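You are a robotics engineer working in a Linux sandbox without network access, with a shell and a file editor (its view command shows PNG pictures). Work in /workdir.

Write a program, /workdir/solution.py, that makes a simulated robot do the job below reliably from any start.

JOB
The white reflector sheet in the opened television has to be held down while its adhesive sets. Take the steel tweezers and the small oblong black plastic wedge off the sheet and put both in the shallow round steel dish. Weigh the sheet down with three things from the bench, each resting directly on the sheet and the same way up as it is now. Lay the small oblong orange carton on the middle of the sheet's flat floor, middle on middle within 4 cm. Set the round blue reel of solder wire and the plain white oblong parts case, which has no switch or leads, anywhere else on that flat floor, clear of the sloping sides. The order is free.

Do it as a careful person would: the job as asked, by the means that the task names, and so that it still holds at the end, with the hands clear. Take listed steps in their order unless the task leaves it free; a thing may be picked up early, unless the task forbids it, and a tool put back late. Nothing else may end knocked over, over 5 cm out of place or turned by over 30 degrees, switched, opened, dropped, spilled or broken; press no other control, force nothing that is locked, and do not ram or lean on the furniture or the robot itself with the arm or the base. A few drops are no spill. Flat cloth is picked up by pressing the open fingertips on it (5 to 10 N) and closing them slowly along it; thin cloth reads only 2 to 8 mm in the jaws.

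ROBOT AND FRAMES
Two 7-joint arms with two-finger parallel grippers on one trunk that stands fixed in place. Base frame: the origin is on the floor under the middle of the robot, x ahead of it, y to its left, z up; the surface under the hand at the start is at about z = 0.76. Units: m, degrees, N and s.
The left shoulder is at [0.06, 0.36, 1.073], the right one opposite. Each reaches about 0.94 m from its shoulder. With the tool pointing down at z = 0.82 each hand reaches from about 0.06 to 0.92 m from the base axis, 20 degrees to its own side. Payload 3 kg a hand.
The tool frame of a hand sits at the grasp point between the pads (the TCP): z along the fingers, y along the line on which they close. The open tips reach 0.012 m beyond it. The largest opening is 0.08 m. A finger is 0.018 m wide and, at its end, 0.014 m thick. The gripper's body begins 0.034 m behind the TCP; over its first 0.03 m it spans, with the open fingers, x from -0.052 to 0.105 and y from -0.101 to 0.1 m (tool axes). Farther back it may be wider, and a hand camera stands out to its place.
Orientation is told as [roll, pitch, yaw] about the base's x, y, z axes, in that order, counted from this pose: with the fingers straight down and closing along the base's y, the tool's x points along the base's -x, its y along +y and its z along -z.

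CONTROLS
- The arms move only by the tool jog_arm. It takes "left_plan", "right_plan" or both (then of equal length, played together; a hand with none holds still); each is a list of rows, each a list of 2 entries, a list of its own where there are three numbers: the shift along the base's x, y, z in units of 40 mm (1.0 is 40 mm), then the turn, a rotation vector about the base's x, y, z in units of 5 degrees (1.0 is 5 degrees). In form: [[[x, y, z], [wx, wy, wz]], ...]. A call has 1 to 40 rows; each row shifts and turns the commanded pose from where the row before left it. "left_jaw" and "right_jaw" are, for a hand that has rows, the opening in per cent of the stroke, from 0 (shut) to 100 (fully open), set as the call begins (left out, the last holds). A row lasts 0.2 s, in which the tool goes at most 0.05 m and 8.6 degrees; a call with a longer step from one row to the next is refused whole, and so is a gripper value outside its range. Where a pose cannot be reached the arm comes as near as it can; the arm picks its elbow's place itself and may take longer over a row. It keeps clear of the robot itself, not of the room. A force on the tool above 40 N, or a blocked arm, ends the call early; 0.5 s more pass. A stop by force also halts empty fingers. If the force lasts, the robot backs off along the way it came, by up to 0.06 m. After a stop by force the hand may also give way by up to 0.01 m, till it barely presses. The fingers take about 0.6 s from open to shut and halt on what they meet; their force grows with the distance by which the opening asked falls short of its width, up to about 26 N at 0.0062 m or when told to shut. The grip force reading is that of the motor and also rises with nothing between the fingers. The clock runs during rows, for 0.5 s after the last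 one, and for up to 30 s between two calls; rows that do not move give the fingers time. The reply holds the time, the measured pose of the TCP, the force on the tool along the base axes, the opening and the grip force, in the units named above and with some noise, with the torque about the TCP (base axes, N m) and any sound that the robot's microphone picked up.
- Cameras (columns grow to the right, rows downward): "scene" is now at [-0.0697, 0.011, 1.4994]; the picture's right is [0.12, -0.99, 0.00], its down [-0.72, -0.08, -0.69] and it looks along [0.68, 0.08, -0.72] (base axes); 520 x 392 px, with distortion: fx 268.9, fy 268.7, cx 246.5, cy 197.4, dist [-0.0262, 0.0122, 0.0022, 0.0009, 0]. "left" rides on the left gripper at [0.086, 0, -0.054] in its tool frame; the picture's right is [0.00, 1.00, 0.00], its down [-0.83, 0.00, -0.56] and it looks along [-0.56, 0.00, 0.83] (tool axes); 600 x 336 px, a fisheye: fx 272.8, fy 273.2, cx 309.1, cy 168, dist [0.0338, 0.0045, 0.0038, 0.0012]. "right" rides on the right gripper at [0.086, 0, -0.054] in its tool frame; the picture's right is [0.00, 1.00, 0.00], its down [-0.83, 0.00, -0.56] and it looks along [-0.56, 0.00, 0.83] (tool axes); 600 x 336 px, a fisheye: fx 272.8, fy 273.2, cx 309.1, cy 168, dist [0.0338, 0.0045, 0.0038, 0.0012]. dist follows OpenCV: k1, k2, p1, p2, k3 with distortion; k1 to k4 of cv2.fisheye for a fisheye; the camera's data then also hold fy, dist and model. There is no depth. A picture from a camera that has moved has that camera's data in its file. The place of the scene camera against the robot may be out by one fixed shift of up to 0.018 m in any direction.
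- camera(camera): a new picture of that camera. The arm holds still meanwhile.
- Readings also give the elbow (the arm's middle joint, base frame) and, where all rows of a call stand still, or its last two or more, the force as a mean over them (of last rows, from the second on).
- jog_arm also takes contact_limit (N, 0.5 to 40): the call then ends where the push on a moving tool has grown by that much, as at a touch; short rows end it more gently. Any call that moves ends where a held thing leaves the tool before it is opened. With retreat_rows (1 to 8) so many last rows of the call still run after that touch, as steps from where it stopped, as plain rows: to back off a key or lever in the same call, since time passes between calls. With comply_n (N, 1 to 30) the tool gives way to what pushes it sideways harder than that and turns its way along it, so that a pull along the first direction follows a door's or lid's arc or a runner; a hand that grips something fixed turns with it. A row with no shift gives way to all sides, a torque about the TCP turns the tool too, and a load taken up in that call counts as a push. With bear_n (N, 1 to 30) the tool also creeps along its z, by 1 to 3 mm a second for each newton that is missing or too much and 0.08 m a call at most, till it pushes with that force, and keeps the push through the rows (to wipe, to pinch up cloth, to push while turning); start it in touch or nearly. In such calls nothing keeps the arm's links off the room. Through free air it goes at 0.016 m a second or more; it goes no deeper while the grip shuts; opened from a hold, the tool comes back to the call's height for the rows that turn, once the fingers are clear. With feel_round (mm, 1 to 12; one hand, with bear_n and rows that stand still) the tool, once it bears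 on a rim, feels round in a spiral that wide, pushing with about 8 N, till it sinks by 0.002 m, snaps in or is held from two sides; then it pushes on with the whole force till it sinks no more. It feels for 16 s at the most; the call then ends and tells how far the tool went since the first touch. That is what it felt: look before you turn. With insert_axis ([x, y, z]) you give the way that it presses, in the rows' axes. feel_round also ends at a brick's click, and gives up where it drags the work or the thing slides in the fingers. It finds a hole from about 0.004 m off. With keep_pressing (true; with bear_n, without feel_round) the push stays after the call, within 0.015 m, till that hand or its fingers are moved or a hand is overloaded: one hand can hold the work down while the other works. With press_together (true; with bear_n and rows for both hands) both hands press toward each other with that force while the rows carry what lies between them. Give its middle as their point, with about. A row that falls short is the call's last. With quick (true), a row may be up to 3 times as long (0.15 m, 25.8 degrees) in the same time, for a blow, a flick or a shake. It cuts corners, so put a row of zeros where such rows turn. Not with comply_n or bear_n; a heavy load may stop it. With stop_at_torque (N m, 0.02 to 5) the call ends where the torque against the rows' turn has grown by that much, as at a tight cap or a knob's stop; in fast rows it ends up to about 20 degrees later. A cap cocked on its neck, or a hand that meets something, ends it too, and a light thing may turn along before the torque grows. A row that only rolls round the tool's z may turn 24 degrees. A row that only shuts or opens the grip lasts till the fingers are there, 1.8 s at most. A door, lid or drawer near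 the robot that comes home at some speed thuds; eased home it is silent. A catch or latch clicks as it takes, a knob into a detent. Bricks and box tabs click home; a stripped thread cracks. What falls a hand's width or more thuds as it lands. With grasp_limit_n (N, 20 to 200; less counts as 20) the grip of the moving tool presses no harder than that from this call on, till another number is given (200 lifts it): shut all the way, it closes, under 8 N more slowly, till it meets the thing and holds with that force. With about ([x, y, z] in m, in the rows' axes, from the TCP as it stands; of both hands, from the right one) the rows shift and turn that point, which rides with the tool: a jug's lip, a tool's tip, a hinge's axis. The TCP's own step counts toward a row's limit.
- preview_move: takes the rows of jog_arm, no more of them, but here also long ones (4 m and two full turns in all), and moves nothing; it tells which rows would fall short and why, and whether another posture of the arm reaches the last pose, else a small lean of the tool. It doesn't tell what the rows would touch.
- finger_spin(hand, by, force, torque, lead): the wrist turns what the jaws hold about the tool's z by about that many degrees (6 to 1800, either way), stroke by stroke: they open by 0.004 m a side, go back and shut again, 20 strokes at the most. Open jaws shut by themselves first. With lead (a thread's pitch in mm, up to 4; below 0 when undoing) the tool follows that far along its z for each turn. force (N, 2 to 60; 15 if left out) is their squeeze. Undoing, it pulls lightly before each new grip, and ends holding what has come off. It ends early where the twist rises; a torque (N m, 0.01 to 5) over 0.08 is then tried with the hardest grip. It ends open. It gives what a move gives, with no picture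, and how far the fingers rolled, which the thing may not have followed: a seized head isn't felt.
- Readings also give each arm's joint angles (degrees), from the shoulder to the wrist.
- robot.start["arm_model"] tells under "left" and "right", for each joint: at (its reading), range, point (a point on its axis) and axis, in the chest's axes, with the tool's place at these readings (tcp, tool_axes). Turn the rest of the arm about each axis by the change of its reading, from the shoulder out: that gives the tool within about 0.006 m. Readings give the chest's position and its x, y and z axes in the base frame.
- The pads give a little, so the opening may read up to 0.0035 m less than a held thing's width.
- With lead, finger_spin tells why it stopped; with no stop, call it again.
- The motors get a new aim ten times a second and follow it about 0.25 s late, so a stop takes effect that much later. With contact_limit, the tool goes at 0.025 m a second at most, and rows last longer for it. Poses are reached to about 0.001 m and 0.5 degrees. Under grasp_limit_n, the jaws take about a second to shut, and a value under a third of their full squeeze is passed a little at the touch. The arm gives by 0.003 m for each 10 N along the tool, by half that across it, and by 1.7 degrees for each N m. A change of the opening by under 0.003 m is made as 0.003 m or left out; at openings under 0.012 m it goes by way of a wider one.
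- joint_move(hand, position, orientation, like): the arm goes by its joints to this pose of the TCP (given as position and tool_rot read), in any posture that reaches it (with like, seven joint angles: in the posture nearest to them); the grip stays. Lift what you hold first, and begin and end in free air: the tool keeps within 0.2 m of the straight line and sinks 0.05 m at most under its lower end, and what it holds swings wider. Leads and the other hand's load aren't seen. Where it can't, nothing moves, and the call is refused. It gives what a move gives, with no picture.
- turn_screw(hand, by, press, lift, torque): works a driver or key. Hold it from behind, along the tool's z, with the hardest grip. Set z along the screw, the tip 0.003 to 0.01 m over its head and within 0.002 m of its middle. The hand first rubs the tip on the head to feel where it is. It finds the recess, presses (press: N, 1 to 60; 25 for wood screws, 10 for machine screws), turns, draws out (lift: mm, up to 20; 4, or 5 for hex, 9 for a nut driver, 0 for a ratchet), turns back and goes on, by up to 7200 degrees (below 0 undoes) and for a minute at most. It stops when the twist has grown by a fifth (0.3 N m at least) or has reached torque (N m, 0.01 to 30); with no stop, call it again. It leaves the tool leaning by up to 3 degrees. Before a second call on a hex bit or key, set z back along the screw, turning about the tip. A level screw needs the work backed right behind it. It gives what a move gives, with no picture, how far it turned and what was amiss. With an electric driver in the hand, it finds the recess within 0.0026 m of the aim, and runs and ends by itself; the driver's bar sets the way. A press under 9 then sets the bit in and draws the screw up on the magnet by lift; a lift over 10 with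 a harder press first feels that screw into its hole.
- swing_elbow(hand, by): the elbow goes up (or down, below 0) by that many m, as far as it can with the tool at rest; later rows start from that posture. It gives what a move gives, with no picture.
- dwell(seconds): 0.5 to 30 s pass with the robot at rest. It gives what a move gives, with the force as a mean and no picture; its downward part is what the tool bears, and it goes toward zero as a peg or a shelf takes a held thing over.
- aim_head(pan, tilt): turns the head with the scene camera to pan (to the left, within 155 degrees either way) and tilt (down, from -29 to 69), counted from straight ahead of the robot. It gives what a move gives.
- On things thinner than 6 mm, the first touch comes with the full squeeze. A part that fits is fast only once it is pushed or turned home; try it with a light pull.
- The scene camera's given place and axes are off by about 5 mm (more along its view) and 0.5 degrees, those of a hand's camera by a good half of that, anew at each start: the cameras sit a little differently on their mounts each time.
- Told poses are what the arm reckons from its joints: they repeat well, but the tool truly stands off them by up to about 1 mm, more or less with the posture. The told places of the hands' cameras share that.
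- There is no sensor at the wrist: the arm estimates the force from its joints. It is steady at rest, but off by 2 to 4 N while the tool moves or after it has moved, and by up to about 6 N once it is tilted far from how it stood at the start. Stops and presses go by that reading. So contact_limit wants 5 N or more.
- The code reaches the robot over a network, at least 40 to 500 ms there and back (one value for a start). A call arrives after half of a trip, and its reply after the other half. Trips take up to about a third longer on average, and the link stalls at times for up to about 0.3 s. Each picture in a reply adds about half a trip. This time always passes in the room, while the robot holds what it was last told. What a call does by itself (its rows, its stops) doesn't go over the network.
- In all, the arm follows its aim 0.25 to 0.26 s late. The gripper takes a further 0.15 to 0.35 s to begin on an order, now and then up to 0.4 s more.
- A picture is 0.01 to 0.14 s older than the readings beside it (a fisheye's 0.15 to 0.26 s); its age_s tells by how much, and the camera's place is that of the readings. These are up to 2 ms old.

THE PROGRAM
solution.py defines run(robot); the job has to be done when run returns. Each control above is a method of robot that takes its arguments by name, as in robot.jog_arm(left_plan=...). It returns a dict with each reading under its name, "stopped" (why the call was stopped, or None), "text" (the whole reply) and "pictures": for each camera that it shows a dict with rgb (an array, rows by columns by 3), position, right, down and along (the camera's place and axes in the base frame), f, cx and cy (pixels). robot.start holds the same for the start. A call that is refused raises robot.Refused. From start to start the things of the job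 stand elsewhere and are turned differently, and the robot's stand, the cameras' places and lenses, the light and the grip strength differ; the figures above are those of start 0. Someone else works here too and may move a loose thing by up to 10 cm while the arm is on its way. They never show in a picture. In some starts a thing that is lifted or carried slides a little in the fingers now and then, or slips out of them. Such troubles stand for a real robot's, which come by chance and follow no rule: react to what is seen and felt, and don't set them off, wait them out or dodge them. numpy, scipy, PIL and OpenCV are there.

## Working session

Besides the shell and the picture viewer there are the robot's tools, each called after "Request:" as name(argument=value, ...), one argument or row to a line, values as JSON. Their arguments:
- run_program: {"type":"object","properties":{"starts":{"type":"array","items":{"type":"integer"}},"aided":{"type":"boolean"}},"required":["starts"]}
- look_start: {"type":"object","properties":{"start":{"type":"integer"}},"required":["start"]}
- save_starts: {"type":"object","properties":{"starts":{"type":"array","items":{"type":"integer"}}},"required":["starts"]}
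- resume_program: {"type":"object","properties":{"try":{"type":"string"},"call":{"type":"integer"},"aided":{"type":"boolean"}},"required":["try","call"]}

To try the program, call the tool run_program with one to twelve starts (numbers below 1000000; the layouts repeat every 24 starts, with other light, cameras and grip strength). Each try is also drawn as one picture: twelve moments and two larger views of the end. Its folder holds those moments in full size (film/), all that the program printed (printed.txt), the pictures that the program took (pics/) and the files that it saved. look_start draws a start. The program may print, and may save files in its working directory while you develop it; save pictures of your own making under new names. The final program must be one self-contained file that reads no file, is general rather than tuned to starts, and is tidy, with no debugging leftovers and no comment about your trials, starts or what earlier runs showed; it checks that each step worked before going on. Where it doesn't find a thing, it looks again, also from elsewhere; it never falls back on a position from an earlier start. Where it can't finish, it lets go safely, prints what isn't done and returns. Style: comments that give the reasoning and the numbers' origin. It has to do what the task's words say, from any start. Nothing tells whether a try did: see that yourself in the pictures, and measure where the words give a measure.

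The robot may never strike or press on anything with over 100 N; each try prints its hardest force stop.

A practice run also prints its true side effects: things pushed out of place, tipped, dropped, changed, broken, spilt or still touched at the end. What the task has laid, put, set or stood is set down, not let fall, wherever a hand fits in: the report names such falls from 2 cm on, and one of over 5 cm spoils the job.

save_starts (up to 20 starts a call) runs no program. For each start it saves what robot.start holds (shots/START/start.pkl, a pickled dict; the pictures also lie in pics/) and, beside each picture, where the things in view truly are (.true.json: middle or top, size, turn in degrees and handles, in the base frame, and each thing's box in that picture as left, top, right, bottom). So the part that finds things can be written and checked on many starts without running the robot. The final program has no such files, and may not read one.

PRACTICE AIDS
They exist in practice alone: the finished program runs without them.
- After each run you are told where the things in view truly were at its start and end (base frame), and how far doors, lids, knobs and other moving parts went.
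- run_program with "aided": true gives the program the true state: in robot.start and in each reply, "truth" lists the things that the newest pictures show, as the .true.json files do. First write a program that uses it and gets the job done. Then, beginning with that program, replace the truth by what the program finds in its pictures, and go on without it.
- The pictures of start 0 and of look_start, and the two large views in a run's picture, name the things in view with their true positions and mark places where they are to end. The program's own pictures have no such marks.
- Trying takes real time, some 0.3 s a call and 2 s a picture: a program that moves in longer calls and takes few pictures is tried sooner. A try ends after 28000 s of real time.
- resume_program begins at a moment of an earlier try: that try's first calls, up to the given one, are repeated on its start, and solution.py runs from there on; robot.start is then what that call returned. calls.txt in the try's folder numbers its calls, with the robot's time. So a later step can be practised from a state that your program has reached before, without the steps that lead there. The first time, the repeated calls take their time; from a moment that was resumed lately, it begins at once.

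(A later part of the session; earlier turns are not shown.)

View /tmp/m.png

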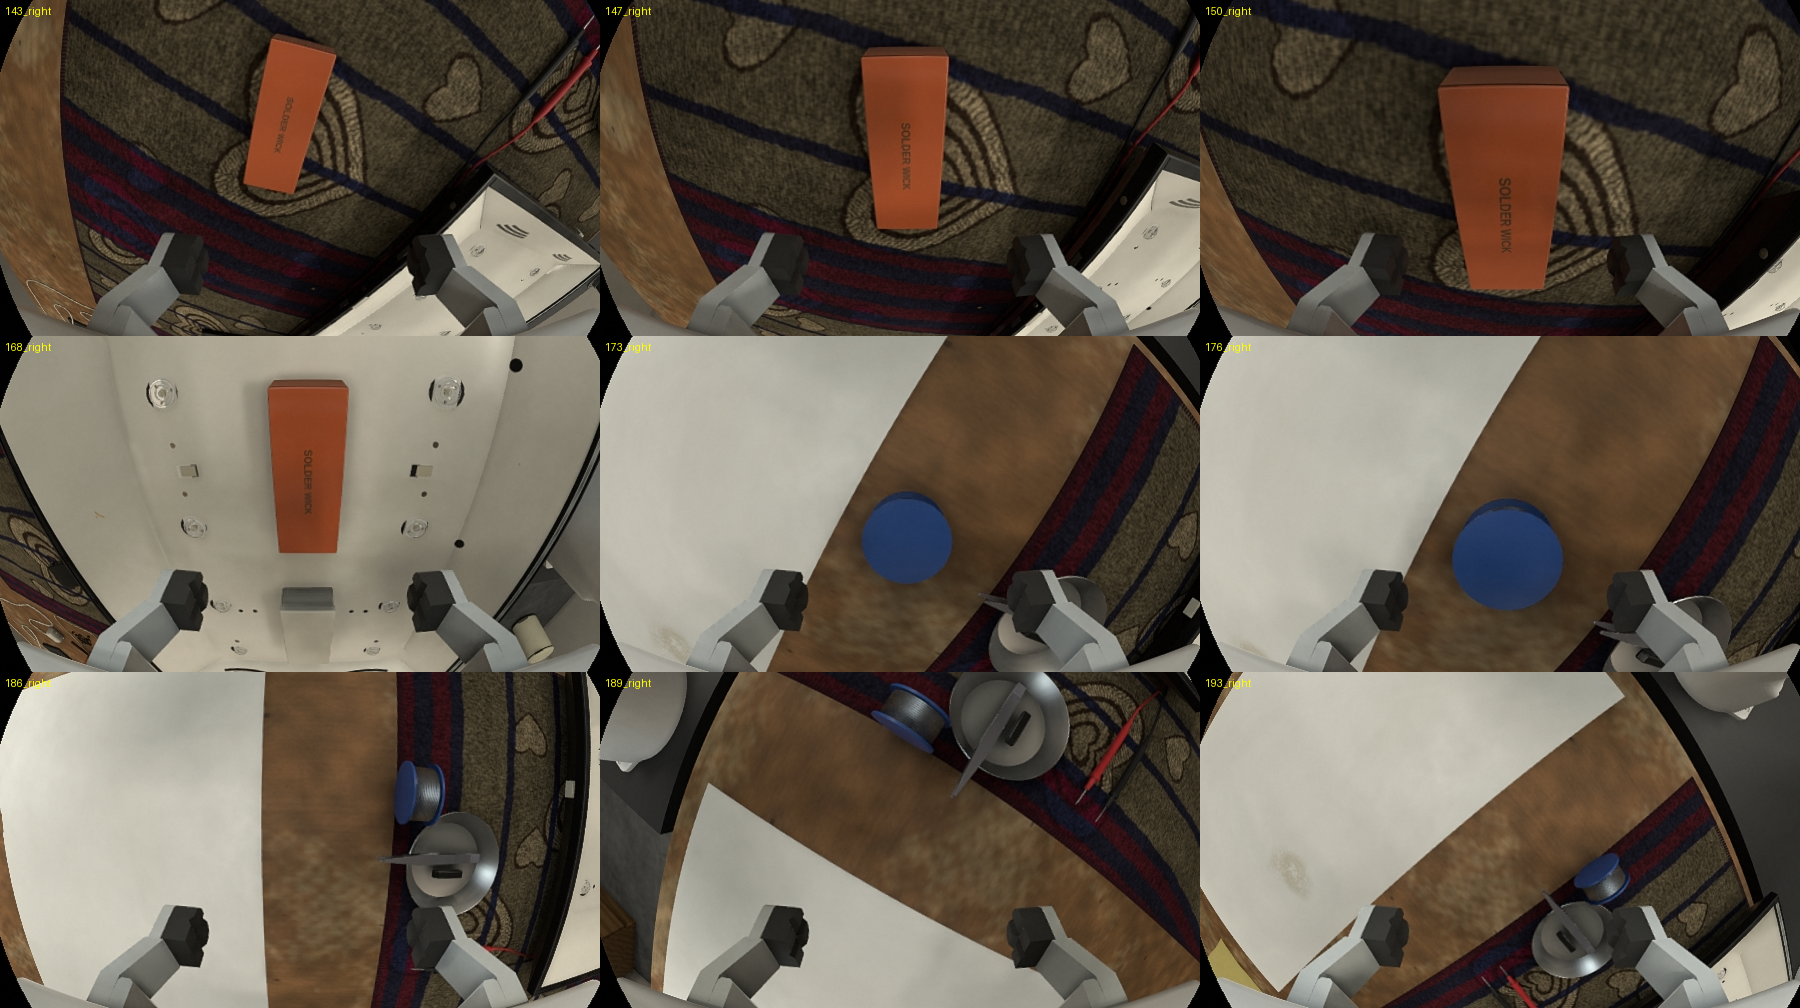

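```bash
cd /workdir && cat src/e_job.py
```

```text
# -------------------------------------------------------------------- the job

# The views from the first four places cover the bench in reach. The others lie
# between and beside them, for what a finger or the television's frame has hidden.
LOOKOUTS = [(0.42, 0.27), (0.80, 0.22), (0.42, -0.27), (0.80, -0.22), (0.45, -0.60),
            (0.70, -0.55), (0.60, -0.30), (0.45, -0.02), (0.75, 0.02), (0.70, 0.55), (0.45, 0.60)]


class Job:
    def __init__(self, robot):
        self.robot = robot
        self.arms = [Arm(robot, "left"), Arm(robot, "right")]
        self.bench = None
        self.bare_way = None
        self.seen_from_elsewhere = None
        self.edge_before = 0.0      # how much of the sheet's edge showed from over the last grip

    # ---- looking

    def take_turn(self, arm):
        """Only one arm works at a time; the other waits at its side."""
        for other in self.arms:
            if other is not arm:
                other.park()

    def snap(self, arm):
        # The arm lags 0.25 s and the picture is as old again: stand still first.
        arm.play([STILL] * 2, arm.pose)
        arm.check_hold()
        data = self.robot.camera(camera=arm.side)["pictures"][arm.side]
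        if arm.white is None:
            first = Picture(data)
            arm.white, arm.offset = first.white, camera_offset(first, arm.measured_pose(), arm.opening)
        picture = Picture(data, arm.white, arm.offset)
        picture.hide_hand(arm.measured_pose(), arm.opening)
        return picture

    def view_from_above(self, xy, z=1.05, turn=0, arm=None):
        """A wide picture of the bench round xy, as a rule by the hand on that side."""
        arm = arm or min(self.arms, key=lambda a: a.radius(xy))
        self.take_turn(arm)
        heading = arm.heading(xy)
        radius = np.clip(arm.radius(xy), 0.36, 0.68)
        # The camera looks 34 degrees ahead of the fingers. Leaning them back
        # turns it downward, where there is no need to look farther out.
        back = 24 * float(ramp(arm.radius(xy), 0.70, 0.55))
        yaw = 0.4 * heading + turn
        arm.travel(arm.wound(Pose(arm.shoulder + radius * unit(heading), z, yaw, -back * unit(yaw))), OPEN)
        return self.snap(arm)

    def find_television(self):
        for arm in self.arms:
            arm.park()
        for pan in (0, 30, -30, 60, -60):
            self.robot.aim_head(pan=pan, tilt=50)
            rough = find_sheet(Picture(self.robot.camera(camera="scene")["pictures"]["scene"]))
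            if rough:
                # The head camera may be 0.03 off; a hand's is good to about 0.005 from there.
                sheet = fit_sheet(self.view_from_above(rough.xy, 1.12), rough)
                if sheet:
                    self.bench = Bench(sheet)
                    return
        raise Trouble("the television was not found")

    def survey(self, things):
        """Look over the bench and keep, for each thing, the place that fits best."""
        best = {}
        for count, xy in enumerate(LOOKOUTS):
            if count >= 4 and all(thing in best and best[thing].score > SURE for thing in things):
                break
            picture = self.view_from_above(np.array(xy))
            for thing in things:
                place = find_thing(picture, thing, self.bench, picture.aim(BENCH_Z), 0.40)
                if place and (thing not in best or place.score > best[thing].score):
                    best[thing] = place
        self.bench.at.update(best)

    def view_bare_way(self):
        """Keep a picture of the stretch between floor and dish, to tell later what has fallen on it."""
        sheet, dish = self.bench.sheet, self.bench.at[DISH].xy
        middle = (dish + sheet.to_base(np.clip(sheet.to_local(dish), -FLOOR_HALF, FLOOR_HALF) * [1, 0.5])) / 2
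        self.bare_way = middle, self.view_from_above(middle, 0.99)

    def view_way_again(self, thing):
        """Note what has changed on that stretch. The tweezers are bright enough to be told beyond it too."""
        middle, before = self.bare_way
        after = self.view_from_above(middle, 0.99)
        self.bench.changed = ground_changes(self.bench, before, after, float(thing is TWEEZERS))

    def note(self, thing, place):
        bench = self.bench
        if thing is DISH:       # what lies in the dish goes along with it
            for small in filter(bench.in_dish, SMALL):
                bench.at[small].xy = bench.at[small].xy + place.xy - bench.at[DISH].xy
        bench.at[thing] = place

    def note_astray(self, thing, arm):
        """The thing has left the hand somewhere on its way, and may lie anyhow under it."""
        self.bench.at[thing] = Place(arm.pose.xy, arm.pose.yaw)
        self.bench.astray[thing] = arm.pose.xy

    def update(self, picture, thing, radius=0.13):
        """Look for the thing round its last place: someone may have moved it by 0.10."""
        last = self.bench.at[thing]
        place = find_thing(picture, thing, self.bench, last.xy, radius, SURE, last)
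        if place:
            self.note(thing, place)
        return place is not None

    def look_around(self, thing, expected=False):
        """Look at the thing's last place from several sides, and with the other camera too.

        A fair likeness counts at that place. Unless the thing is expected
        there, it also counts wherever two views agree on it.
        """
        xy = self.bench.at[thing].xy
        near, far = sorted(self.arms, key=lambda a: a.radius(xy))
        views = [(0.93, 0, near), (0.91, -60, near), (0.97, 50, near)]
        if far.radius(xy) < 0.85:
            views.append((0.93, 0, far))
        likely = [xy]
        for view in views:
            place = find_thing(self.view_from_above(xy, *view), thing, self.bench, xy, 0.20)
            if place and (place.score > SURE or any(norm(place.xy - other) < 0.01 for other in likely)):
                self.note(thing, place)
                return True
            if place and not expected:
                likely.append(place.xy)
        return False

    def search(self, thing):
        """Find a thing again: lying flat round its last place, then lying anyhow, then all over the bench."""
        bench = self.bench
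        if thing in bench.at:
            if thing not in bench.astray and self.look_around(thing):
                return
            bench.astray.setdefault(thing, bench.at[thing].xy)
            if thing in SMALL:
                self.view_way_again(thing)
            if self.look_around(thing):
                return
            del bench.at[thing]
        self.survey([thing])
        if thing not in bench.at:
            raise Lost(f"the {thing.name} was not found")

    def edge_in_place(self, picture):
        """The share of the sheet's edge that the picture shows lying along the frame."""
        sheet = self.bench.sheet
        return sheet_scores(picture, np.array([[*sheet.xy, sheet.yaw, 1]]), (0.008, 0.012))[0]

    def still_there(self, picture, thing):
        """False if the thing has left its place; it is then found anew."""
        before = self.bench.at[thing]
        if self.update(picture, thing):
            return norm(self.bench.at[thing].xy - before.xy) < 0.02
        # Glare can hide from here what a look from elsewhere has just shown to be in place.
        if before is self.seen_from_elsewhere:
            return True
        self.search(thing)
        if norm(self.bench.at[thing].xy - before.xy) < 0.02:
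            self.seen_from_elsewhere = self.bench.at[thing]
        return False

    # ---- handling

    def draw_nearer(self, thing):
        """Slide a box that lies beyond upright reach nearer, with a fingertip on its top.

        Leaning the fingers outward gains up to 0.11 of reach.
        """
        bench = self.bench
        xy = bench.at[thing].xy
        # An arm that also reaches the floor's middle saves handing the thing over.
        arms = sorted(self.arms, key=lambda a: a.radius(xy)
                      - (0.1 if a.radius(bench.floor.xy) < UPRIGHT_REACH and a.radius(xy) < 0.88 else 0))
        arm = next((a for a in arms if drag_path(bench, a, thing)), None) if thing in WEIGHTS else None
        if arm is None:
            raise Trouble(f"the {thing.name} is out of reach")
        self.take_turn(arm)
        opening, poses = drag_path(bench, arm, thing)
        arm.travel(Pose(poses[-1].xy, 0.90, poses[-1].yaw, poses[-1].lean), OPEN)
        for clearance in (0.07, 0.035):
            arm.move(poses[0].at(poses[0].z + clearance))
            if not self.still_there(self.snap(arm), thing):
                return
            path = drag_path(bench, arm, thing)
            if path is None:
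                return
            opening, poses = path
        arm.move(poses[0].at(poses[0].z + 0.03), opening)
        if abs(arm.touch_down(poses[0], 0.006)) < 0.0055:
            # The stretched arm gives 0.0006 for each N: this makes about 7 N in
            # all, enough for the pad to keep its hold all the way.
            arm.nudge(-0.001)
            arm.slide_along(poses)
        arm.rise()
        arm.move(Pose(arm.shoulder + 0.76 * unit(arm.heading(arm.pose.xy)), 0.90, arm.pose.yaw), OPEN)
        bench.at[thing].xy = bench.at[thing].xy + (poses[-1].xy - poses[0].xy) / 2
        self.still_there(self.snap(arm), thing)

    def draw_clear(self, arm, thing, grip):
        """Slide a flat thing 0.03 away from a wall that leaves one finger no room, with that finger on it."""
        place = self.bench.at[thing]
        away = min(place.axes[1] * [[1], [-1]], key=lambda way: self.bench.top(place.xy + 0.03 * way, [thing]))
        press = Pose(grip.pose.xy + FINGER / 2 * away, place.z + thing.height + TIP, grip.pose.yaw)
        arm.move(press.at(arm.pose.z), 0.0)
        if arm.touch_down(press, thing.height) < 0.004:
            arm.slide_along([press, replace(press, xy=press.xy + 0.03 * away)])
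            place.xy = place.xy + 0.015 * away      # it may have followed all the way or not at all
        arm.rise()

    def choose(self, thing):
        """Arm and grip of the best transfer that the robot says it can follow."""
        for arm, grip, berth in transfers(self.bench, self.arms, thing)[:16]:
            self.take_turn(arm)
            arm.rise()
            above = grip.pose.overhead()
            if arm.can_follow([above, grip.pose, above, berth.pose.overhead(), berth.pose]):
                return arm, grip
        raise Trouble(f"no hand can get at the {thing.name}")

    def close_in(self, arm, thing, grip):
        """Lower the hand in two stages, correcting the grip by a look at each.

        The second look is from just over the thing, as it may be moved at any
        time. Returns None if it was.
        """
        arm.travel(grip.pose.overhead(), OPEN)
        for stage in range(2):
            picture = self.snap(arm)
            if stage == 0:
                self.edge_before = self.edge_in_place(picture)
            if not self.still_there(picture, thing):
                return None
            grip = next((g for g in grips(self.bench, arm, thing) if abs(g.pose.yaw - grip.pose.yaw) < 25), None)
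            if grip is None:
                return None
            # This move is not made by feel, so the tips stay over all that the open fingers could span.
            clear = float(self.bench.top(grip.pose.xy, [thing], OPEN / 2 + 0.03)) + TIP + 0.006
            arm.move(grip.pose.at(max(grip.pose.z + HOVER, clear)), grip.opening)
        return grip

    def approach(self, thing):
        """Bring a hand just over the thing, ready to take it."""
        for _ in range(8):
            if thing not in self.bench.at:
                self.search(thing)
            if all(arm.radius(self.bench.at[thing].xy) > UPRIGHT_REACH for arm in self.arms):
                self.draw_nearer(thing)
                continue
            arm, grip = self.choose(thing)
            grip = self.close_in(arm, thing, grip)
            if grip is None:
                continue
            if thing in WEIGHTS or lack_of_room(self.bench, grip.pose, grip.opening, [thing]) < thing.height:
                return arm, grip
            self.draw_clear(arm, thing, grip)
        raise Trouble(f"the {thing.name} was never where the last look had shown it")

    def pick(self, arm, thing, grip):
        self.seen_from_elsewhere = None
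        if arm.touch_down(grip.pose, 0.0, 7) > 0.007:
            self.bench.cramped.append(grip.pose.xy)
            raise Trouble(f"the fingers met something on their way down to the {thing.name}")
        arm.set_jaws(0.0)
        # The pads give, so the reading may be 0.0035 under the width.
        if not thing.width - 0.006 < arm.opening < thing.width + 0.005:
            arm.set_jaws(grip.opening)
            raise Trouble(f"the fingers did not shut on the {thing.name}")
        arm.held = thing
        arm.move(arm.pose.at(carry_z(self.bench, thing, arm.pose.xy)))
        upright = replace(arm.pose, lean=holding_lean(thing, grip.pose.yaw))
        if not arm.is_at(upright, 0.004, 4):
            arm.move(upright)
        # Where the sheet bulges, the tips can pinch it. It is too light to feel, but then hides the frame.
        if (thing in SMALL and self.bench.within(SHEET_HALF, grip.pose.xy)
                and self.edge_in_place(self.snap(arm)) < 0.4 * self.edge_before - 0.02):
            arm.touch_down(grip.pose, 0.0)
            arm.release()
            self.bench.tip_gap += 0.001
            raise Trouble(f"the sheet came up with the {thing.name}; both were laid back")

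    def carry(self, arm, thing, grip, blocked):
        """Bring the held thing over its berth. The dish gets a fresh look from there."""
        bench = self.bench
        relief = partial(carry_z, bench, thing)
        for _ in range(5):
            berth = next((b for b in varied(berths(bench, arm, thing, grip, blocked), 10)
                          if arm.can_follow([b.pose.overhead(), b.pose])), None)
            if berth is None:
                break
            arm.move(berth.pose.overhead().at(relief(berth.pose.xy)), within=ROUGHLY, relief=relief)
            if DISH not in bench.at or bench.gap(DISH, berth.place.xy) > 0:
                return berth
            before = bench.at[DISH].xy
            seen = self.update(self.snap(arm), DISH)
            if not seen:        # from higher up, the fingers and their load hide less of it
                arm.move(Pose(arm.pose.xy, 0.96, arm.pose.yaw, -15 * unit(arm.pose.yaw)))
                seen = self.update(self.snap(arm), DISH, 0.20)
            if not seen:
                del bench.at[DISH]      # the thing is parked on the floor until the dish is found
            elif norm(bench.at[DISH].xy - before) < 0.02:
                for fresh in berths(bench, arm, thing, grip, blocked):
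                    if abs(fresh.pose.yaw - berth.pose.yaw) < 15 and bench.gap(DISH, fresh.place.xy) < 0:
                        return fresh
        raise Trouble(f"no place for the {thing.name} is in reach")

    def put(self, arm, thing, grip):
        blocked = []
        for _ in range(3):
            berth = self.carry(arm, thing, grip, blocked)
            arm.move(berth.pose.at(berth.pose.z + 0.04))
            early = arm.touch_down(berth.pose.at(berth.pose.z + berth.short), 0.0 if berth.short else 0.002)
            # A thing that slid in the fingers touches a little early. From 0.015
            # on, it stands on something else: every box and the rim are higher.
            if early < 0.015:
                arm.nudge(0.0008)
                arm.release()
                self.bench.at[thing] = berth.place
                self.bench.astray.pop(thing, None)
                arm.rise()
                return
            arm.rise()
            if thing in WEIGHTS:
                blocked.append(berth.place.xy)
        raise Trouble(f"something is in the way of the {thing.name}")

    def confirm(self, arm, thing):
        """Look at what the hand has just set down."""
        arm.move(Pose(arm.pose.xy, CARRY_Z + 0.02, arm.pose.yaw), OPEN)
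        picture = self.snap(arm)
        if self.bench.in_dish(thing):
            self.update(picture, DISH)
        self.check(picture, thing)

    def check(self, picture, thing):
        # White on white, the case can be lost on an overexposed camera. What was
        # felt to stand, and is seen nowhere else, stays where it was put.
        if not (self.update(picture, thing, 0.05) or self.look_around(thing, expected=True)):
            print(f"Note: no picture shows the {thing.name} just now.")

    def let_go(self, arm):
        """Set down whatever the hand holds, right where it is, and lift the hand clear."""
        if arm.held:
            thing, arm.held = arm.held, None
            arm.feel_to(arm.pose.at(BENCH_Z + TIP), 7, 0.003)
            arm.set_jaws(thing.release_opening)
            self.note_astray(thing, arm)
        arm.rise()

    def transfer(self, thing):
        if thing in SMALL and DISH not in self.bench.at:
            self.search(DISH)
        if thing in SMALL and not self.bare_way:
            self.view_bare_way()
        arm, grip = self.approach(thing)
        try:
            self.pick(arm, thing, grip)
            self.put(arm, thing, grip)
        except Slipped as slip:
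            print(f"Note: {slip}.")
            self.note_astray(thing, arm)
            self.search(thing)
        else:
            self.confirm(arm, thing)

    def settle(self, thing):
        """Move one thing until it has been set down, not dropped, and a look shows it where it belongs."""
        for _ in range(5):
            if thing not in self.undone():
                return
            try:
                self.transfer(thing)
            except (Trouble, self.robot.Refused) as trouble:
                print(f"Note: {trouble}.")
                for arm in self.arms:
                    self.let_go(arm)
                if isinstance(trouble, Lost):
                    return

    def inspect(self):
        """Look at the work once more: later steps, or someone else, may have shifted it.

        The wedge is left out: the dish's wall keeps it in, and the tweezers may cover it.
        """
        for group in ((DISH, TWEEZERS), (REEL,), (CARTON,), (CASE,)):
            known = [thing for thing in group if thing in self.bench.at]
            if known:
                picture = self.view_from_above(self.bench.at[known[0]].xy, 0.90)
                for thing in known:
                    self.check(picture, thing)

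    def undone(self):
        """What is not in its place, or only fell there."""
        bench = self.bench
        return [thing for thing in SMALL + WEIGHTS if not bench or not bench.is_done(thing) or thing in bench.astray]

    def work(self):
        self.find_television()
        self.survey(SMALL + WEIGHTS + (DISH,))
        for _ in range(2):
            # The sheet is cleared first, so that no weight comes to lie on a small thing.
            for thing in SMALL + WEIGHTS:
                self.settle(thing)
            self.inspect()
            if not self.undone():
                return

    def withdraw(self):
        for arm in self.arms:
            try:
                self.let_go(arm)
                arm.park()
            except (Trouble, self.robot.Refused) as trouble:
                print(f"Note: {trouble}.")


def run(robot):
    job = Job(robot)
    try:
        job.work()
    except (Trouble, robot.Refused) as trouble:
        print(f"Stopped: {trouble}.")
    job.withdraw()
    undone = job.undone()
    if undone:
        print("Not done, or not seen in its place: " + ", ".join(thing.name for thing in undone) + ".")
    else:
        print("Done: tweezers and wedge are in the dish; carton, reel and case rest on the sheet.")
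```

```bash
cd /workdir && cat src/d_plan.py src/c_arm.py
```

```text
# ------------------------------------------------------------------- planning

@dataclass
class Grip:
    pose: Pose
    opening: float
    turn: float             # of the hand against the thing's long axis
    height: float           # of the TCP over the thing's underside
    cost: float


@dataclass
class Berth:
    """A way to set a held thing down."""
    place: Place
    pose: Pose
    short: float            # how much higher the hand has to stop to touch nothing else
    cost: float


def grip_point(thing):
    """Along the thing from its middle. The tweezers balance nearer their joined end."""
    return -0.004 if thing is TWEEZERS else 0.0


def holding_lean(thing, yaw):
    """The hand's lean while it holds the thing level.

    A groove as wide as the reel's flange runs across each pad. A flange that
    got into it would stay on the opened finger, so the hand holds the reel
    tipped about the closing line, with its camera side up.
    """
    return (-22 if thing is REEL else 0) * unit(yaw)


def hand_pose(thing, place, height, yaw, follow=1.0):
    """The hand's pose for holding a thing at place, with the TCP that high over its underside.

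    A slant across the jaws need be followed only in part: they level it as they shut.
    """
    tcp = place.to_space([grip_point(thing), 0], height)
    across = unit(yaw + 90) * (place.lean @ unit(yaw + 90))
    return Pose(tcp[:2], tcp[2], yaw, holding_lean(thing, yaw) + place.lean - (1 - follow) * across)


def carry_z(bench, thing, xy):
    """The height of the TCP that carries the thing over xy.

    Once past the frame it comes down until the thing is 0.04 over the floor or
    the dish. That still clears a box by 0.01, and keeps the fall short if it slips.
    """
    inside = (FRAME_HALF - np.abs(bench.sheet.to_local(xy))).min()
    past = (-inside if thing in SMALL else inside) - thing.length / 2
    return np.interp(past, (0.015, 0.055), (CARRY_Z, 0.820 if thing is WEDGE else 0.834))


def lack_of_room(bench, pose, opening, ignore):
    """How much higher than pose the hand has to stay. Its body keeps 0.004 clear."""
    fingers, body = hand_points(opening)
    return max(0.0, -bench.headroom(pose.to_base(fingers), ignore),
               0.004 - bench.headroom(pose.to_base(body), ignore))


def grips(bench, arm, thing):
    """The ways this arm can take the thing from above, across its width, best first.

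    A wide opening forgives more. A narrow one needs less room, and comes first
    once the fingers have met something there that was not seen.
    """
    place = bench.at[thing]
    # Flat things are taken with the very tips, as low as the ground allows. For
    # the others the tips stay 0.011 up: that clears a tester probe (0.009) beside
    # them, and puts the pads on the reel's upper flange. Another 0.010 higher,
    # they would hold too little of a box.
    lowest, highest = TIP + np.array((-0.003, bench.tip_gap) if thing in SMALL else (0.011, 0.021))
    openings = [0.030, 0.020] if thing in SMALL else [OPEN, thing.width + 0.018, thing.width + 0.010]
    if any(norm(place.xy - xy) < 0.02 for xy in bench.cramped):
        openings.reverse()
    found = []
    for turn, opening, follow in product(range(0, 360, 180 if thing.period else 15), openings,
                                         (1.0, 0.5) if norm(place.lean) > 15 else (1.0,)):
        pose = arm.wound(hand_pose(thing, place, lowest, place.yaw + turn, follow))
        short = lack_of_room(bench, pose.at(pose.z - bench.tip_gap), opening, [thing])
        cost = (arm.strain(pose) + 200 * short + 0.4 * openings.index(opening)
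                + (1 - follow) + norm(pose.lean) / 60)
        if place.z < DISH_FLOOR_Z and bench.frame_hides(thing, place.xy, pose.at(pose.z + HOVER).to_base(CAMERA)):
            cost += 1.5     # the last look would not show it
        rise = min(short, highest - lowest)
        if np.isfinite(cost):
            found.append(Grip(pose.at(pose.z + rise), opening, turn, lowest + rise, cost))
    return sorted(found, key=lambda grip: grip.cost)


def dish_berths(bench, thing, grip):
    """The wedge goes a little to one side, so that the tweezers find room beside it."""
    for yaw in range(0, 360, 10):
        frame = Place(bench.at[DISH].xy, yaw)
        if thing is WEDGE:
            # Opened fingers span 0.023 each way: 0.011 aside leaves 0.005 to the wall.
            for aside in (-0.011, 0.011):
                place = Place(frame.to_base([0, aside]), yaw, DISH_FLOOR_Z)
                yield place, hand_pose(thing, place, grip.height, yaw + grip.turn), 0.0
            continue
        ahead, up = unit(TWEEZERS_PITCH) * thing.length / 2     # from the joined end to their middle
        for aside in (-0.008, -0.004, 0.0, 0.004, 0.008):
            place = Place(frame.to_base([0.003 - DISH_FLOOR_R + ahead, aside]), yaw,
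                          DISH_FLOOR_Z + up, TWEEZERS_PITCH * unit(yaw))
            spine = place.to_base(np.linspace([-0.5, 0], [0.5, 0], 26) * thing.length)
            room = bench.gap(WEDGE, spine).min() if WEDGE in bench.at else np.inf
            yield (place, hand_pose(thing, place, grip.height, yaw + grip.turn),
                   3 * float(ramp(room, 0.012, 0.003)) + 30 * abs(aside))


def floor_berths(bench, thing, grip):
    """Places on the line between the lens rows, cheaper the more room they leave.

    For a thing that belongs elsewhere they are a halfway stop, where the other
    arm can take it over.
    """
    floor = bench.floor
    others = [(other, place) for other, place in bench.at.items() if other is not thing]
    if thing is not CARTON and not bench.is_done(CARTON):
        others.append((CARTON, floor))
    rim = np.vstack([edge_points(thing.outline, 0.02, 2)[0].reshape(-1, 2), [0, 0]])
    for along, turn in product(np.linspace(-0.24, 0.24, 49), range(0, 360, 90)):
        place = Place(floor.to_base([along, 0]), floor.yaw + turn, FLOOR_Z)
        room = min([bench.band_margin(thing, place)]
                   + [bench.gap(other, place.to_base(rim), at).min() for other, at in others])
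        if room < 0.005:
            continue
        cost = 4 * float(ramp(room, 0.04, 0.0))
        if thing is CARTON:
            cost += 0 if abs(along) < 0.005 else 20 + 50 * abs(along)
        elif thing in SMALL:
            cost += 40 + 10 * norm(place.xy - bench.at.get(DISH, floor).xy)
        else:
            cost += 0.25 - abs(along)       # outer places first: they leave room for the next
        if thing is CASE and REEL in bench.at and along * floor.to_local(bench.at[REEL].xy)[0] > 0:
            cost += 1.5                     # the reel's own side is kept for the reel
        yaw = place.yaw + (grip.turn if thing.period else 0)
        yield place, hand_pose(thing, place, grip.height, yaw), cost


def berths(bench, arm, thing, grip, blocked=()):
    """The ways this arm can set the thing down from that grip, best first."""
    options = list(floor_berths(bench, thing, grip))
    if thing in SMALL and DISH in bench.at:
        options += dish_berths(bench, thing, grip)
    found = []
    for place, pose, cost in options:
        pose = arm.wound(pose)
        cost += arm.strain(pose) + abs(pose.yaw - grip.pose.yaw) / 400
        if np.isfinite(cost) and all(norm(place.xy - xy) > 0.07 for xy in blocked):
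            short = lack_of_room(bench, pose, thing.release_opening, [thing, DISH])
            found.append(Berth(place, pose, short, cost + 400 * short))
    return sorted(found, key=lambda berth: berth.cost)


def transfers(bench, arms, thing):
    """All (arm, grip, berth) that would move the thing, best first."""
    found = []
    for arm in arms:
        for grip in grips(bench, arm, thing)[:4]:
            found += [(arm, grip, berth) for berth in varied(berths(bench, arm, thing, grip))]
    return sorted(found, key=lambda way: way[1].cost + way[2].cost)


def varied(sorted_berths, count=4):
    """The best few that differ enough for one to work where another does not."""
    chosen = []
    for berth in sorted_berths:
        if all(norm(berth.pose.xy - c.pose.xy) > 0.08 or abs(berth.pose.yaw - c.pose.yaw) > 35
               for c in chosen):
            chosen.append(berth)
            if len(chosen) == count:
                break
    return chosen


def drag_shifts(bench, arm, thing):
    """Shifts to free places where the arm can take the thing from straight above, shortest first."""
    place = bench.at[thing]
    rim = place.to_base(edge_points(thing.outline, 0.02, 2)[0].reshape(-1, 2))
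    shifts = []
    for swerve in (0, 15, -15, 30, -30, 45, -45, 60, -60):
        way = np.outer(np.arange(0.02, 0.25, 0.005), unit(arm.heading(place.xy) + 180 + swerve))
        for shift in way[arm.radius(place.xy + way) < UPRIGHT_REACH - 0.02][:1]:
            swept = np.vstack([rim + part * shift for part in (0.5, 0.75, 1.0)])
            swept = np.column_stack([swept, np.full(len(swept), place.z + 0.003)])
            if bench.headroom(swept, [thing], 0.008) > 0:
                shifts.append(shift)
    return sorted(shifts, key=norm)


def press_pose(arm, spot, top, opening, heading):
    """The tip of the outer finger on a spot, leaning no more than the reach asks for.

    The jaws open along the line from the shoulder, so that the outer finger
    reaches farthest. The inner one then hangs lower, in front of the box; by
    0.024 at most, as the box is 0.026 high. None if the spot is too far.
    """
    leans = np.arange(4, 32)
    cos, sin = unit(leans)
    tcp_xy = spot - np.outer(opening / 2 * cos + TIP * sin, unit(heading))
    tcp_z = top - opening / 2 * sin + TIP * cos
    spare = np.where((opening + FINGER) * sin < 0.024, arm.reach(tcp_z, leans) - arm.radius(tcp_xy), -1.0)
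    best = np.minimum(spare, 0.008).argmax()    # the first that leaves 0.008, else the most
    if spare[best] < -0.002:
        return None
    return arm.wound(Pose(tcp_xy[best], tcp_z[best], heading - arm.sign * 90, leans[best] * unit(heading)))


def drag_path(bench, arm, thing):
    """(opening, poses) that slide the thing toward upright reach, or None."""
    place = bench.at[thing]
    top = place.z + thing.height
    offsets = product(np.linspace(-0.5, 0.5, 7) * (thing.length - thing.width), np.linspace(-0.012, 0.012, 7))
    offsets = sorted(offsets, key=lambda offset: abs(offset[0]) + 20 * abs(offset[1]))
    for offset, shift, opening in product(offsets, drag_shifts(bench, arm, thing), np.arange(0.032, OPEN, 0.008)):
        spot = place.to_base(offset)
        if abs(offset[1]) > 0.005:
            # Pulled far by its edge a box would roll over: fetch it 0.02, then press anew.
            shift = shift * 0.02 / norm(shift)
        poses = [press_pose(arm, spot + part * shift, top, opening, arm.heading(spot))
                 for part in np.linspace(0, 1, 9)]
        fingers, body = hand_points(opening)
        inner_finger = fingers[fingers[:, 1] * arm.sign < 0]
        if (all(poses) and bench.headroom(poses[0].to_base(inner_finger), [], 0.003) > 0
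                and all(bench.headroom(pose.to_base(fingers), [thing], 0.003) > 0
                        and bench.headroom(pose.to_base(body), [thing]) > 0.003 for pose in poses)):
            return opening, poses
    return None


# ------------------------------------------------------------------- the arms

OPEN = 0.080                # the largest opening
TIP = 0.012                 # the fingertips reach this far beyond the TCP
FINGER = 0.014              # and are this thick
CAMERA = (0.086, 0, -0.054)                 # in the tool frame
# Things cross the frame, and are looked at, with the TCP at this height: a held box
# passes 0.02 over it, and what lies below is in the middle of the picture.
CARRY_Z = 0.860
HOVER = 0.030               # over a grip's pose: the tips are then 0.012 over the highest thing
# Upper arm and forearm span 0.720 when straight; 0.003 less keeps the elbow bent.
ARM_SPAN = 0.717
WRIST_BACK, WRIST_ASIDE = 0.207, 0.088      # from the TCP to the wrist's centre
UPRIGHT_REACH = 0.795       # from the shoulder, fingers straight down, by these figures
# Nearer to the shoulder than this the elbow is folded to its stop and has to swing out.
FOLDED_REACH = 0.32
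DOWN = np.diag([-1.0, 1.0, -1.0])           # tool axes at roll = pitch = yaw = 0
CLOSELY, ROUGHLY = (0.004, 2.5), (0.03, 10)     # distance and angle by which a pose may be missed
STILL = [[0.0, 0.0, 0.0], [0.0, 0.0, 0.0]]
SLIP_STOP = "left the tool"                 # the robot's words when a grip gives way


@dataclass
class Pose:
    """A pose of the TCP. Yaw counts on past 180, as the wrist's last joint does."""
    xy: np.ndarray
    z: float
    yaw: float
    # The way the fingers point off the vertical: a level direction times degrees.
    lean: np.ndarray = field(default_factory=lambda: np.zeros(2))

    @property
    def position(self):
        return np.append(self.xy, self.z)

    @property
    def turn(self):
        return swing(self.lean) * Rotation.from_euler("z", self.yaw, degrees=True)

    def to_base(self, tool_points):
        return self.position + np.asarray(tool_points) @ (self.turn.as_matrix() @ DOWN).T

    def at(self, z):
        return replace(self, z=z)

    def overhead(self):
        """At carrying height, without a lean that would turn the camera away from the ground."""
        z = max(CARRY_Z, self.z + 0.065)        # the end of a box that lies on the frame stands that high
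        return Pose(self.xy, z, self.yaw, unit(self.yaw) * min(self.lean @ unit(self.yaw), 0))


def hand_points(opening):
    """Points on the hand's underside in the tool frame: (fingers, body with camera)."""
    half = opening / 2
    # A finger thickens to 0.027 toward its root.
    profile = [(half, TIP), (half + FINGER / 2, TIP), *np.linspace((half + FINGER, TIP), (half + 0.027, -0.024), 10)]
    fingers = [(x, side * y, z) for x in (-0.009, 0, 0.009) for side in (-1, 1) for y, z in profile]
    body = list(product((-0.052, -0.02, 0.01, 0.035), np.linspace(-0.101, 0.101, 17), [-0.034]))
    camera = list(product(np.linspace(0.05, 0.105, 5), (-0.02, 0, 0.02), [-0.034]))
    return np.array(fingers), np.array(body + camera)


def even(xy):
    """The relief of a way that neither rises nor falls."""
    return 0.0


class Arm:
    def __init__(self, robot, side):
        self.robot, self.side = robot, side
        self.sign = 1 if side == "left" else -1
        self.reply = robot.start
        shoulder = np.add(self.reply["chest position"], self.reply["arm_model"][side]["point"][0])
        self.shoulder, self.shoulder_z = shoulder[:2], shoulder[2]
        self.pose = self.measured_pose()
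        self.held = None
        self.white = self.offset = None     # of its camera, from the first picture

    @property
    def opening(self):
        return self.reply[f"{self.side}_width"]

    def measured_pose(self):
        position = np.array(self.reply[f"{self.side}_position"])
        turn = Rotation.from_euler("xyz", self.reply[f"{self.side}_tool_rot"], degrees=True)
        fingers = turn.apply([0, 0, -1])
        lean = unit(bearing(fingers)) * np.degrees(np.arccos(min(1.0, -fingers[2])))
        pose = Pose(position[:2], position[2], 0.0, lean)
        yaw = bearing((pose.turn.inv() * turn).apply([1, 0, 0]))
        # The last joint tells which of the equal angles the wrist is really wound to.
        wound = self.heading(pose.xy) + self.sign * self.reply[f"{self.side}_joint angles"][6]
        return replace(pose, yaw=yaw + 360 * round((wound - yaw) / 360))

    def heading(self, xy):
        return bearing(xy - self.shoulder)

    def radius(self, xy):
        return norm(xy - self.shoulder)

    def reach(self, z, lean):
        """How far from the shoulder the TCP gets with the fingers leaning outward."""
        cos, sin = unit(lean)
        drop = self.shoulder_z - (z + WRIST_BACK * cos - WRIST_ASIDE * sin)
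        return np.sqrt(ARM_SPAN ** 2 - drop ** 2) + WRIST_BACK * sin + WRIST_ASIDE * cos

    def wound(self, pose):
        """The pose with its yaw as near as can be to the middle of the last joint (-45)."""
        middle = self.heading(pose.xy) - self.sign * 45
        return replace(pose, yaw=pose.yaw + 360 * round((middle - pose.yaw) / 360))

    def strain(self, pose):
        """A cost for a wound pose: near 0 where it is easy, infinite out of reach."""
        radius = self.radius(pose.to_base([0, 0, -WRIST_BACK])[:2])
        twist = abs(pose.yaw - self.heading(pose.xy) + self.sign * 45)
        # The joint goes 164 each way; a swung elbow uses up to 15 of that.
        if radius > UPRIGHT_REACH or twist > 150:
            return np.inf
        return float(ramp(radius, 0.74, UPRIGHT_REACH) + 8 * ramp(radius, FOLDED_REACH, 0.2)
                     + ramp(twist, 120, 150) + twist / 600)

    def rows(self, start, end, step, turn, relief=even):
        """Rows from start to end: straight, but round the shoulder, with soft ends.

        On top of that the way rises and falls with relief, a height for each xy.
        """
        angle = abs(end.yaw - start.yaw) + norm(end.lean - start.lean)
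        count = int(np.ceil(max(norm(end.position - start.position) / step, angle / turn, 1)))
        nearest = min(self.radius(start.xy), self.radius(end.xy), FOLDED_REACH)
        heights = [pose.z - relief(pose.xy) for pose in (start, end)]
        rows, last = [], start
        for part in np.append((np.arange(count) + 0.5) / count, 1.0):
            xy = start.xy + part * (end.xy - start.xy)
            xy = self.shoulder + unit(self.heading(xy)) * max(self.radius(xy), nearest)
            pose = Pose(xy, relief(xy) + np.interp(part, (0, 1), heights),
                        start.yaw + part * (end.yaw - start.yaw), start.lean + part * (end.lean - start.lean))
            spin = (pose.turn * last.turn.inv()).as_rotvec(degrees=True)
            rows.append([((pose.position - last.position) / 0.04).tolist(), (spin / 5).tolist()])
            last = pose
        return rows

    def can_follow(self, poses):
        """Ask the robot whether this chain of poses is in reach and clear of itself."""
        chain = [self.pose] + poses
        rows = [row for a, b in zip(chain, chain[1:]) for row in self.rows(a, b, 0.15, 45)]
        try:
            return "fall short" not in self.robot.preview_move(**{f"{self.side}_plan": rows})["text"]
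        except self.robot.Refused:
            return False

    def play(self, rows, end, opening=None, **options):
        """Run rows that lead to end. False if the robot stopped them early."""
        if opening is not None:
            options[f"{self.side}_jaw"] = float(np.clip(100 * opening / OPEN, 0, 100))
        for first in range(0, len(rows), 40):
            self.reply = self.robot.jog_arm(**{f"{self.side}_plan": rows[first:first + 40]}, **options)
            self.pose = self.measured_pose()
            if self.reply["stopped"]:
                return False
        # Rows add to the commanded pose, which the reading misses by about
        # 0.001: count on from the commanded one as long as the two agree.
        if self.is_at(end, 0.0025, 1.2):
            self.pose = end
        return True

    def is_at(self, pose, distance, angle):
        return (norm(self.pose.position - pose.position) < distance
                and np.degrees((self.pose.turn * pose.turn.inv()).magnitude()) < angle)

    def move(self, pose, opening=None, within=CLOSELY, relief=even):
        """Go through free air; more gently with a thing in the fingers."""
        step, turn = (0.028, 6.0) if self.held else (0.040, 8.0)
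        for _ in range(3):      # a further go takes up what a long move fell short by
            self.play(self.rows(self.pose, pose, step, turn, relief), pose, opening)
            stop = self.reply["stopped"]
            self.check_hold()
            if stop and SLIP_STOP not in stop:
                raise Trouble(f"the {self.side} arm was stopped: {stop}")
            if self.is_at(pose, *within):
                return
        raise Trouble(f"the {self.side} arm did not get to its pose")

    def rise(self):
        if self.pose.z < CARRY_Z - 0.004:
            self.move(self.pose.at(CARRY_Z))

    def travel(self, pose, opening=None):
        """Rise, then go to a pose that only has to be met roughly: the work there begins with a look."""
        self.rise()
        self.move(pose, opening, ROUGHLY)

    def park(self):
        """High up at its own side, out of the other arm's way and of the head's view."""
        pose = Pose(self.shoulder + 0.45 * unit(self.sign * 35), 1.08, self.sign * 20)
        if not self.is_at(pose, *ROUGHLY):
            self.travel(pose)
            # Near a joint's stop the elbow swings out, and may stay there. It reaches best from on top.
            if abs(self.reply[f"{self.side}_joint angles"][2]) > 45:
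                self.reply = self.robot.swing_elbow(hand=self.side, by=0.3)
                self.pose = self.measured_pose()

    def feel_to(self, pose, force, step):
        """Move until the push on the tool has grown by force. True if it touched."""
        touched = not self.play(self.rows(self.pose, pose, step, 3.0), pose, contact_limit=force)
        self.check_hold()
        return touched

    def touch_down(self, pose, beyond, force=5):
        """Go down to a touch expected at pose. Returns how much higher it ended.

        The force reading jumps by up to 4 N as the arm sets off, so the quick
        part stops at 10 N. The last 0.006 go at 0.005 m/s: with the stop 0.25 s
        late, that presses little more than a millimetre too far.
        """
        if not self.feel_to(pose.at(pose.z + 0.006), 10, 0.005):
            self.feel_to(pose.at(pose.z - beyond), force, 0.001)
        return self.pose.z - pose.z

    def slide_along(self, poses):
        """Follow the poses at 0.025 m/s, as far under or over them as the tool now is.

        Sliding a box takes about 5 N; at 18 N it has met something.
        """
        chain = [self.pose] + [pose.at(pose.z + self.pose.z - poses[0].z) for pose in poses[1:]]
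        rows = [row for a, b in zip(chain, chain[1:]) for row in self.rows(a, b, 0.005, 2.0)]
        self.play(rows, chain[-1], contact_limit=18)

    def nudge(self, up):
        pose = self.pose.at(self.pose.z + up)
        self.play(self.rows(self.pose, pose, 0.002, 3.0), pose)

    def set_jaws(self, opening):
        # Five rows and the pause after them cover 0.75 s of delay and 0.6 s of stroke.
        self.play([STILL] * 5, self.pose, opening)

    def release(self):
        thing, self.held = self.held, None
        self.set_jaws(thing.release_opening)

    def check_hold(self):
        """Raise Slipped if the fingers no longer hold their thing."""
        if not self.held:
            return
        if SLIP_STOP in (self.reply["stopped"] or ""):
            # They may catch it again, the reel by its winding: let them come to rest first.
            self.play([STILL] * 3, self.pose)
        if self.opening < 0.4 * self.held.width:
            thing, self.held = self.held, None
            raise Slipped(f"the {thing.name} slipped out of the fingers")
```

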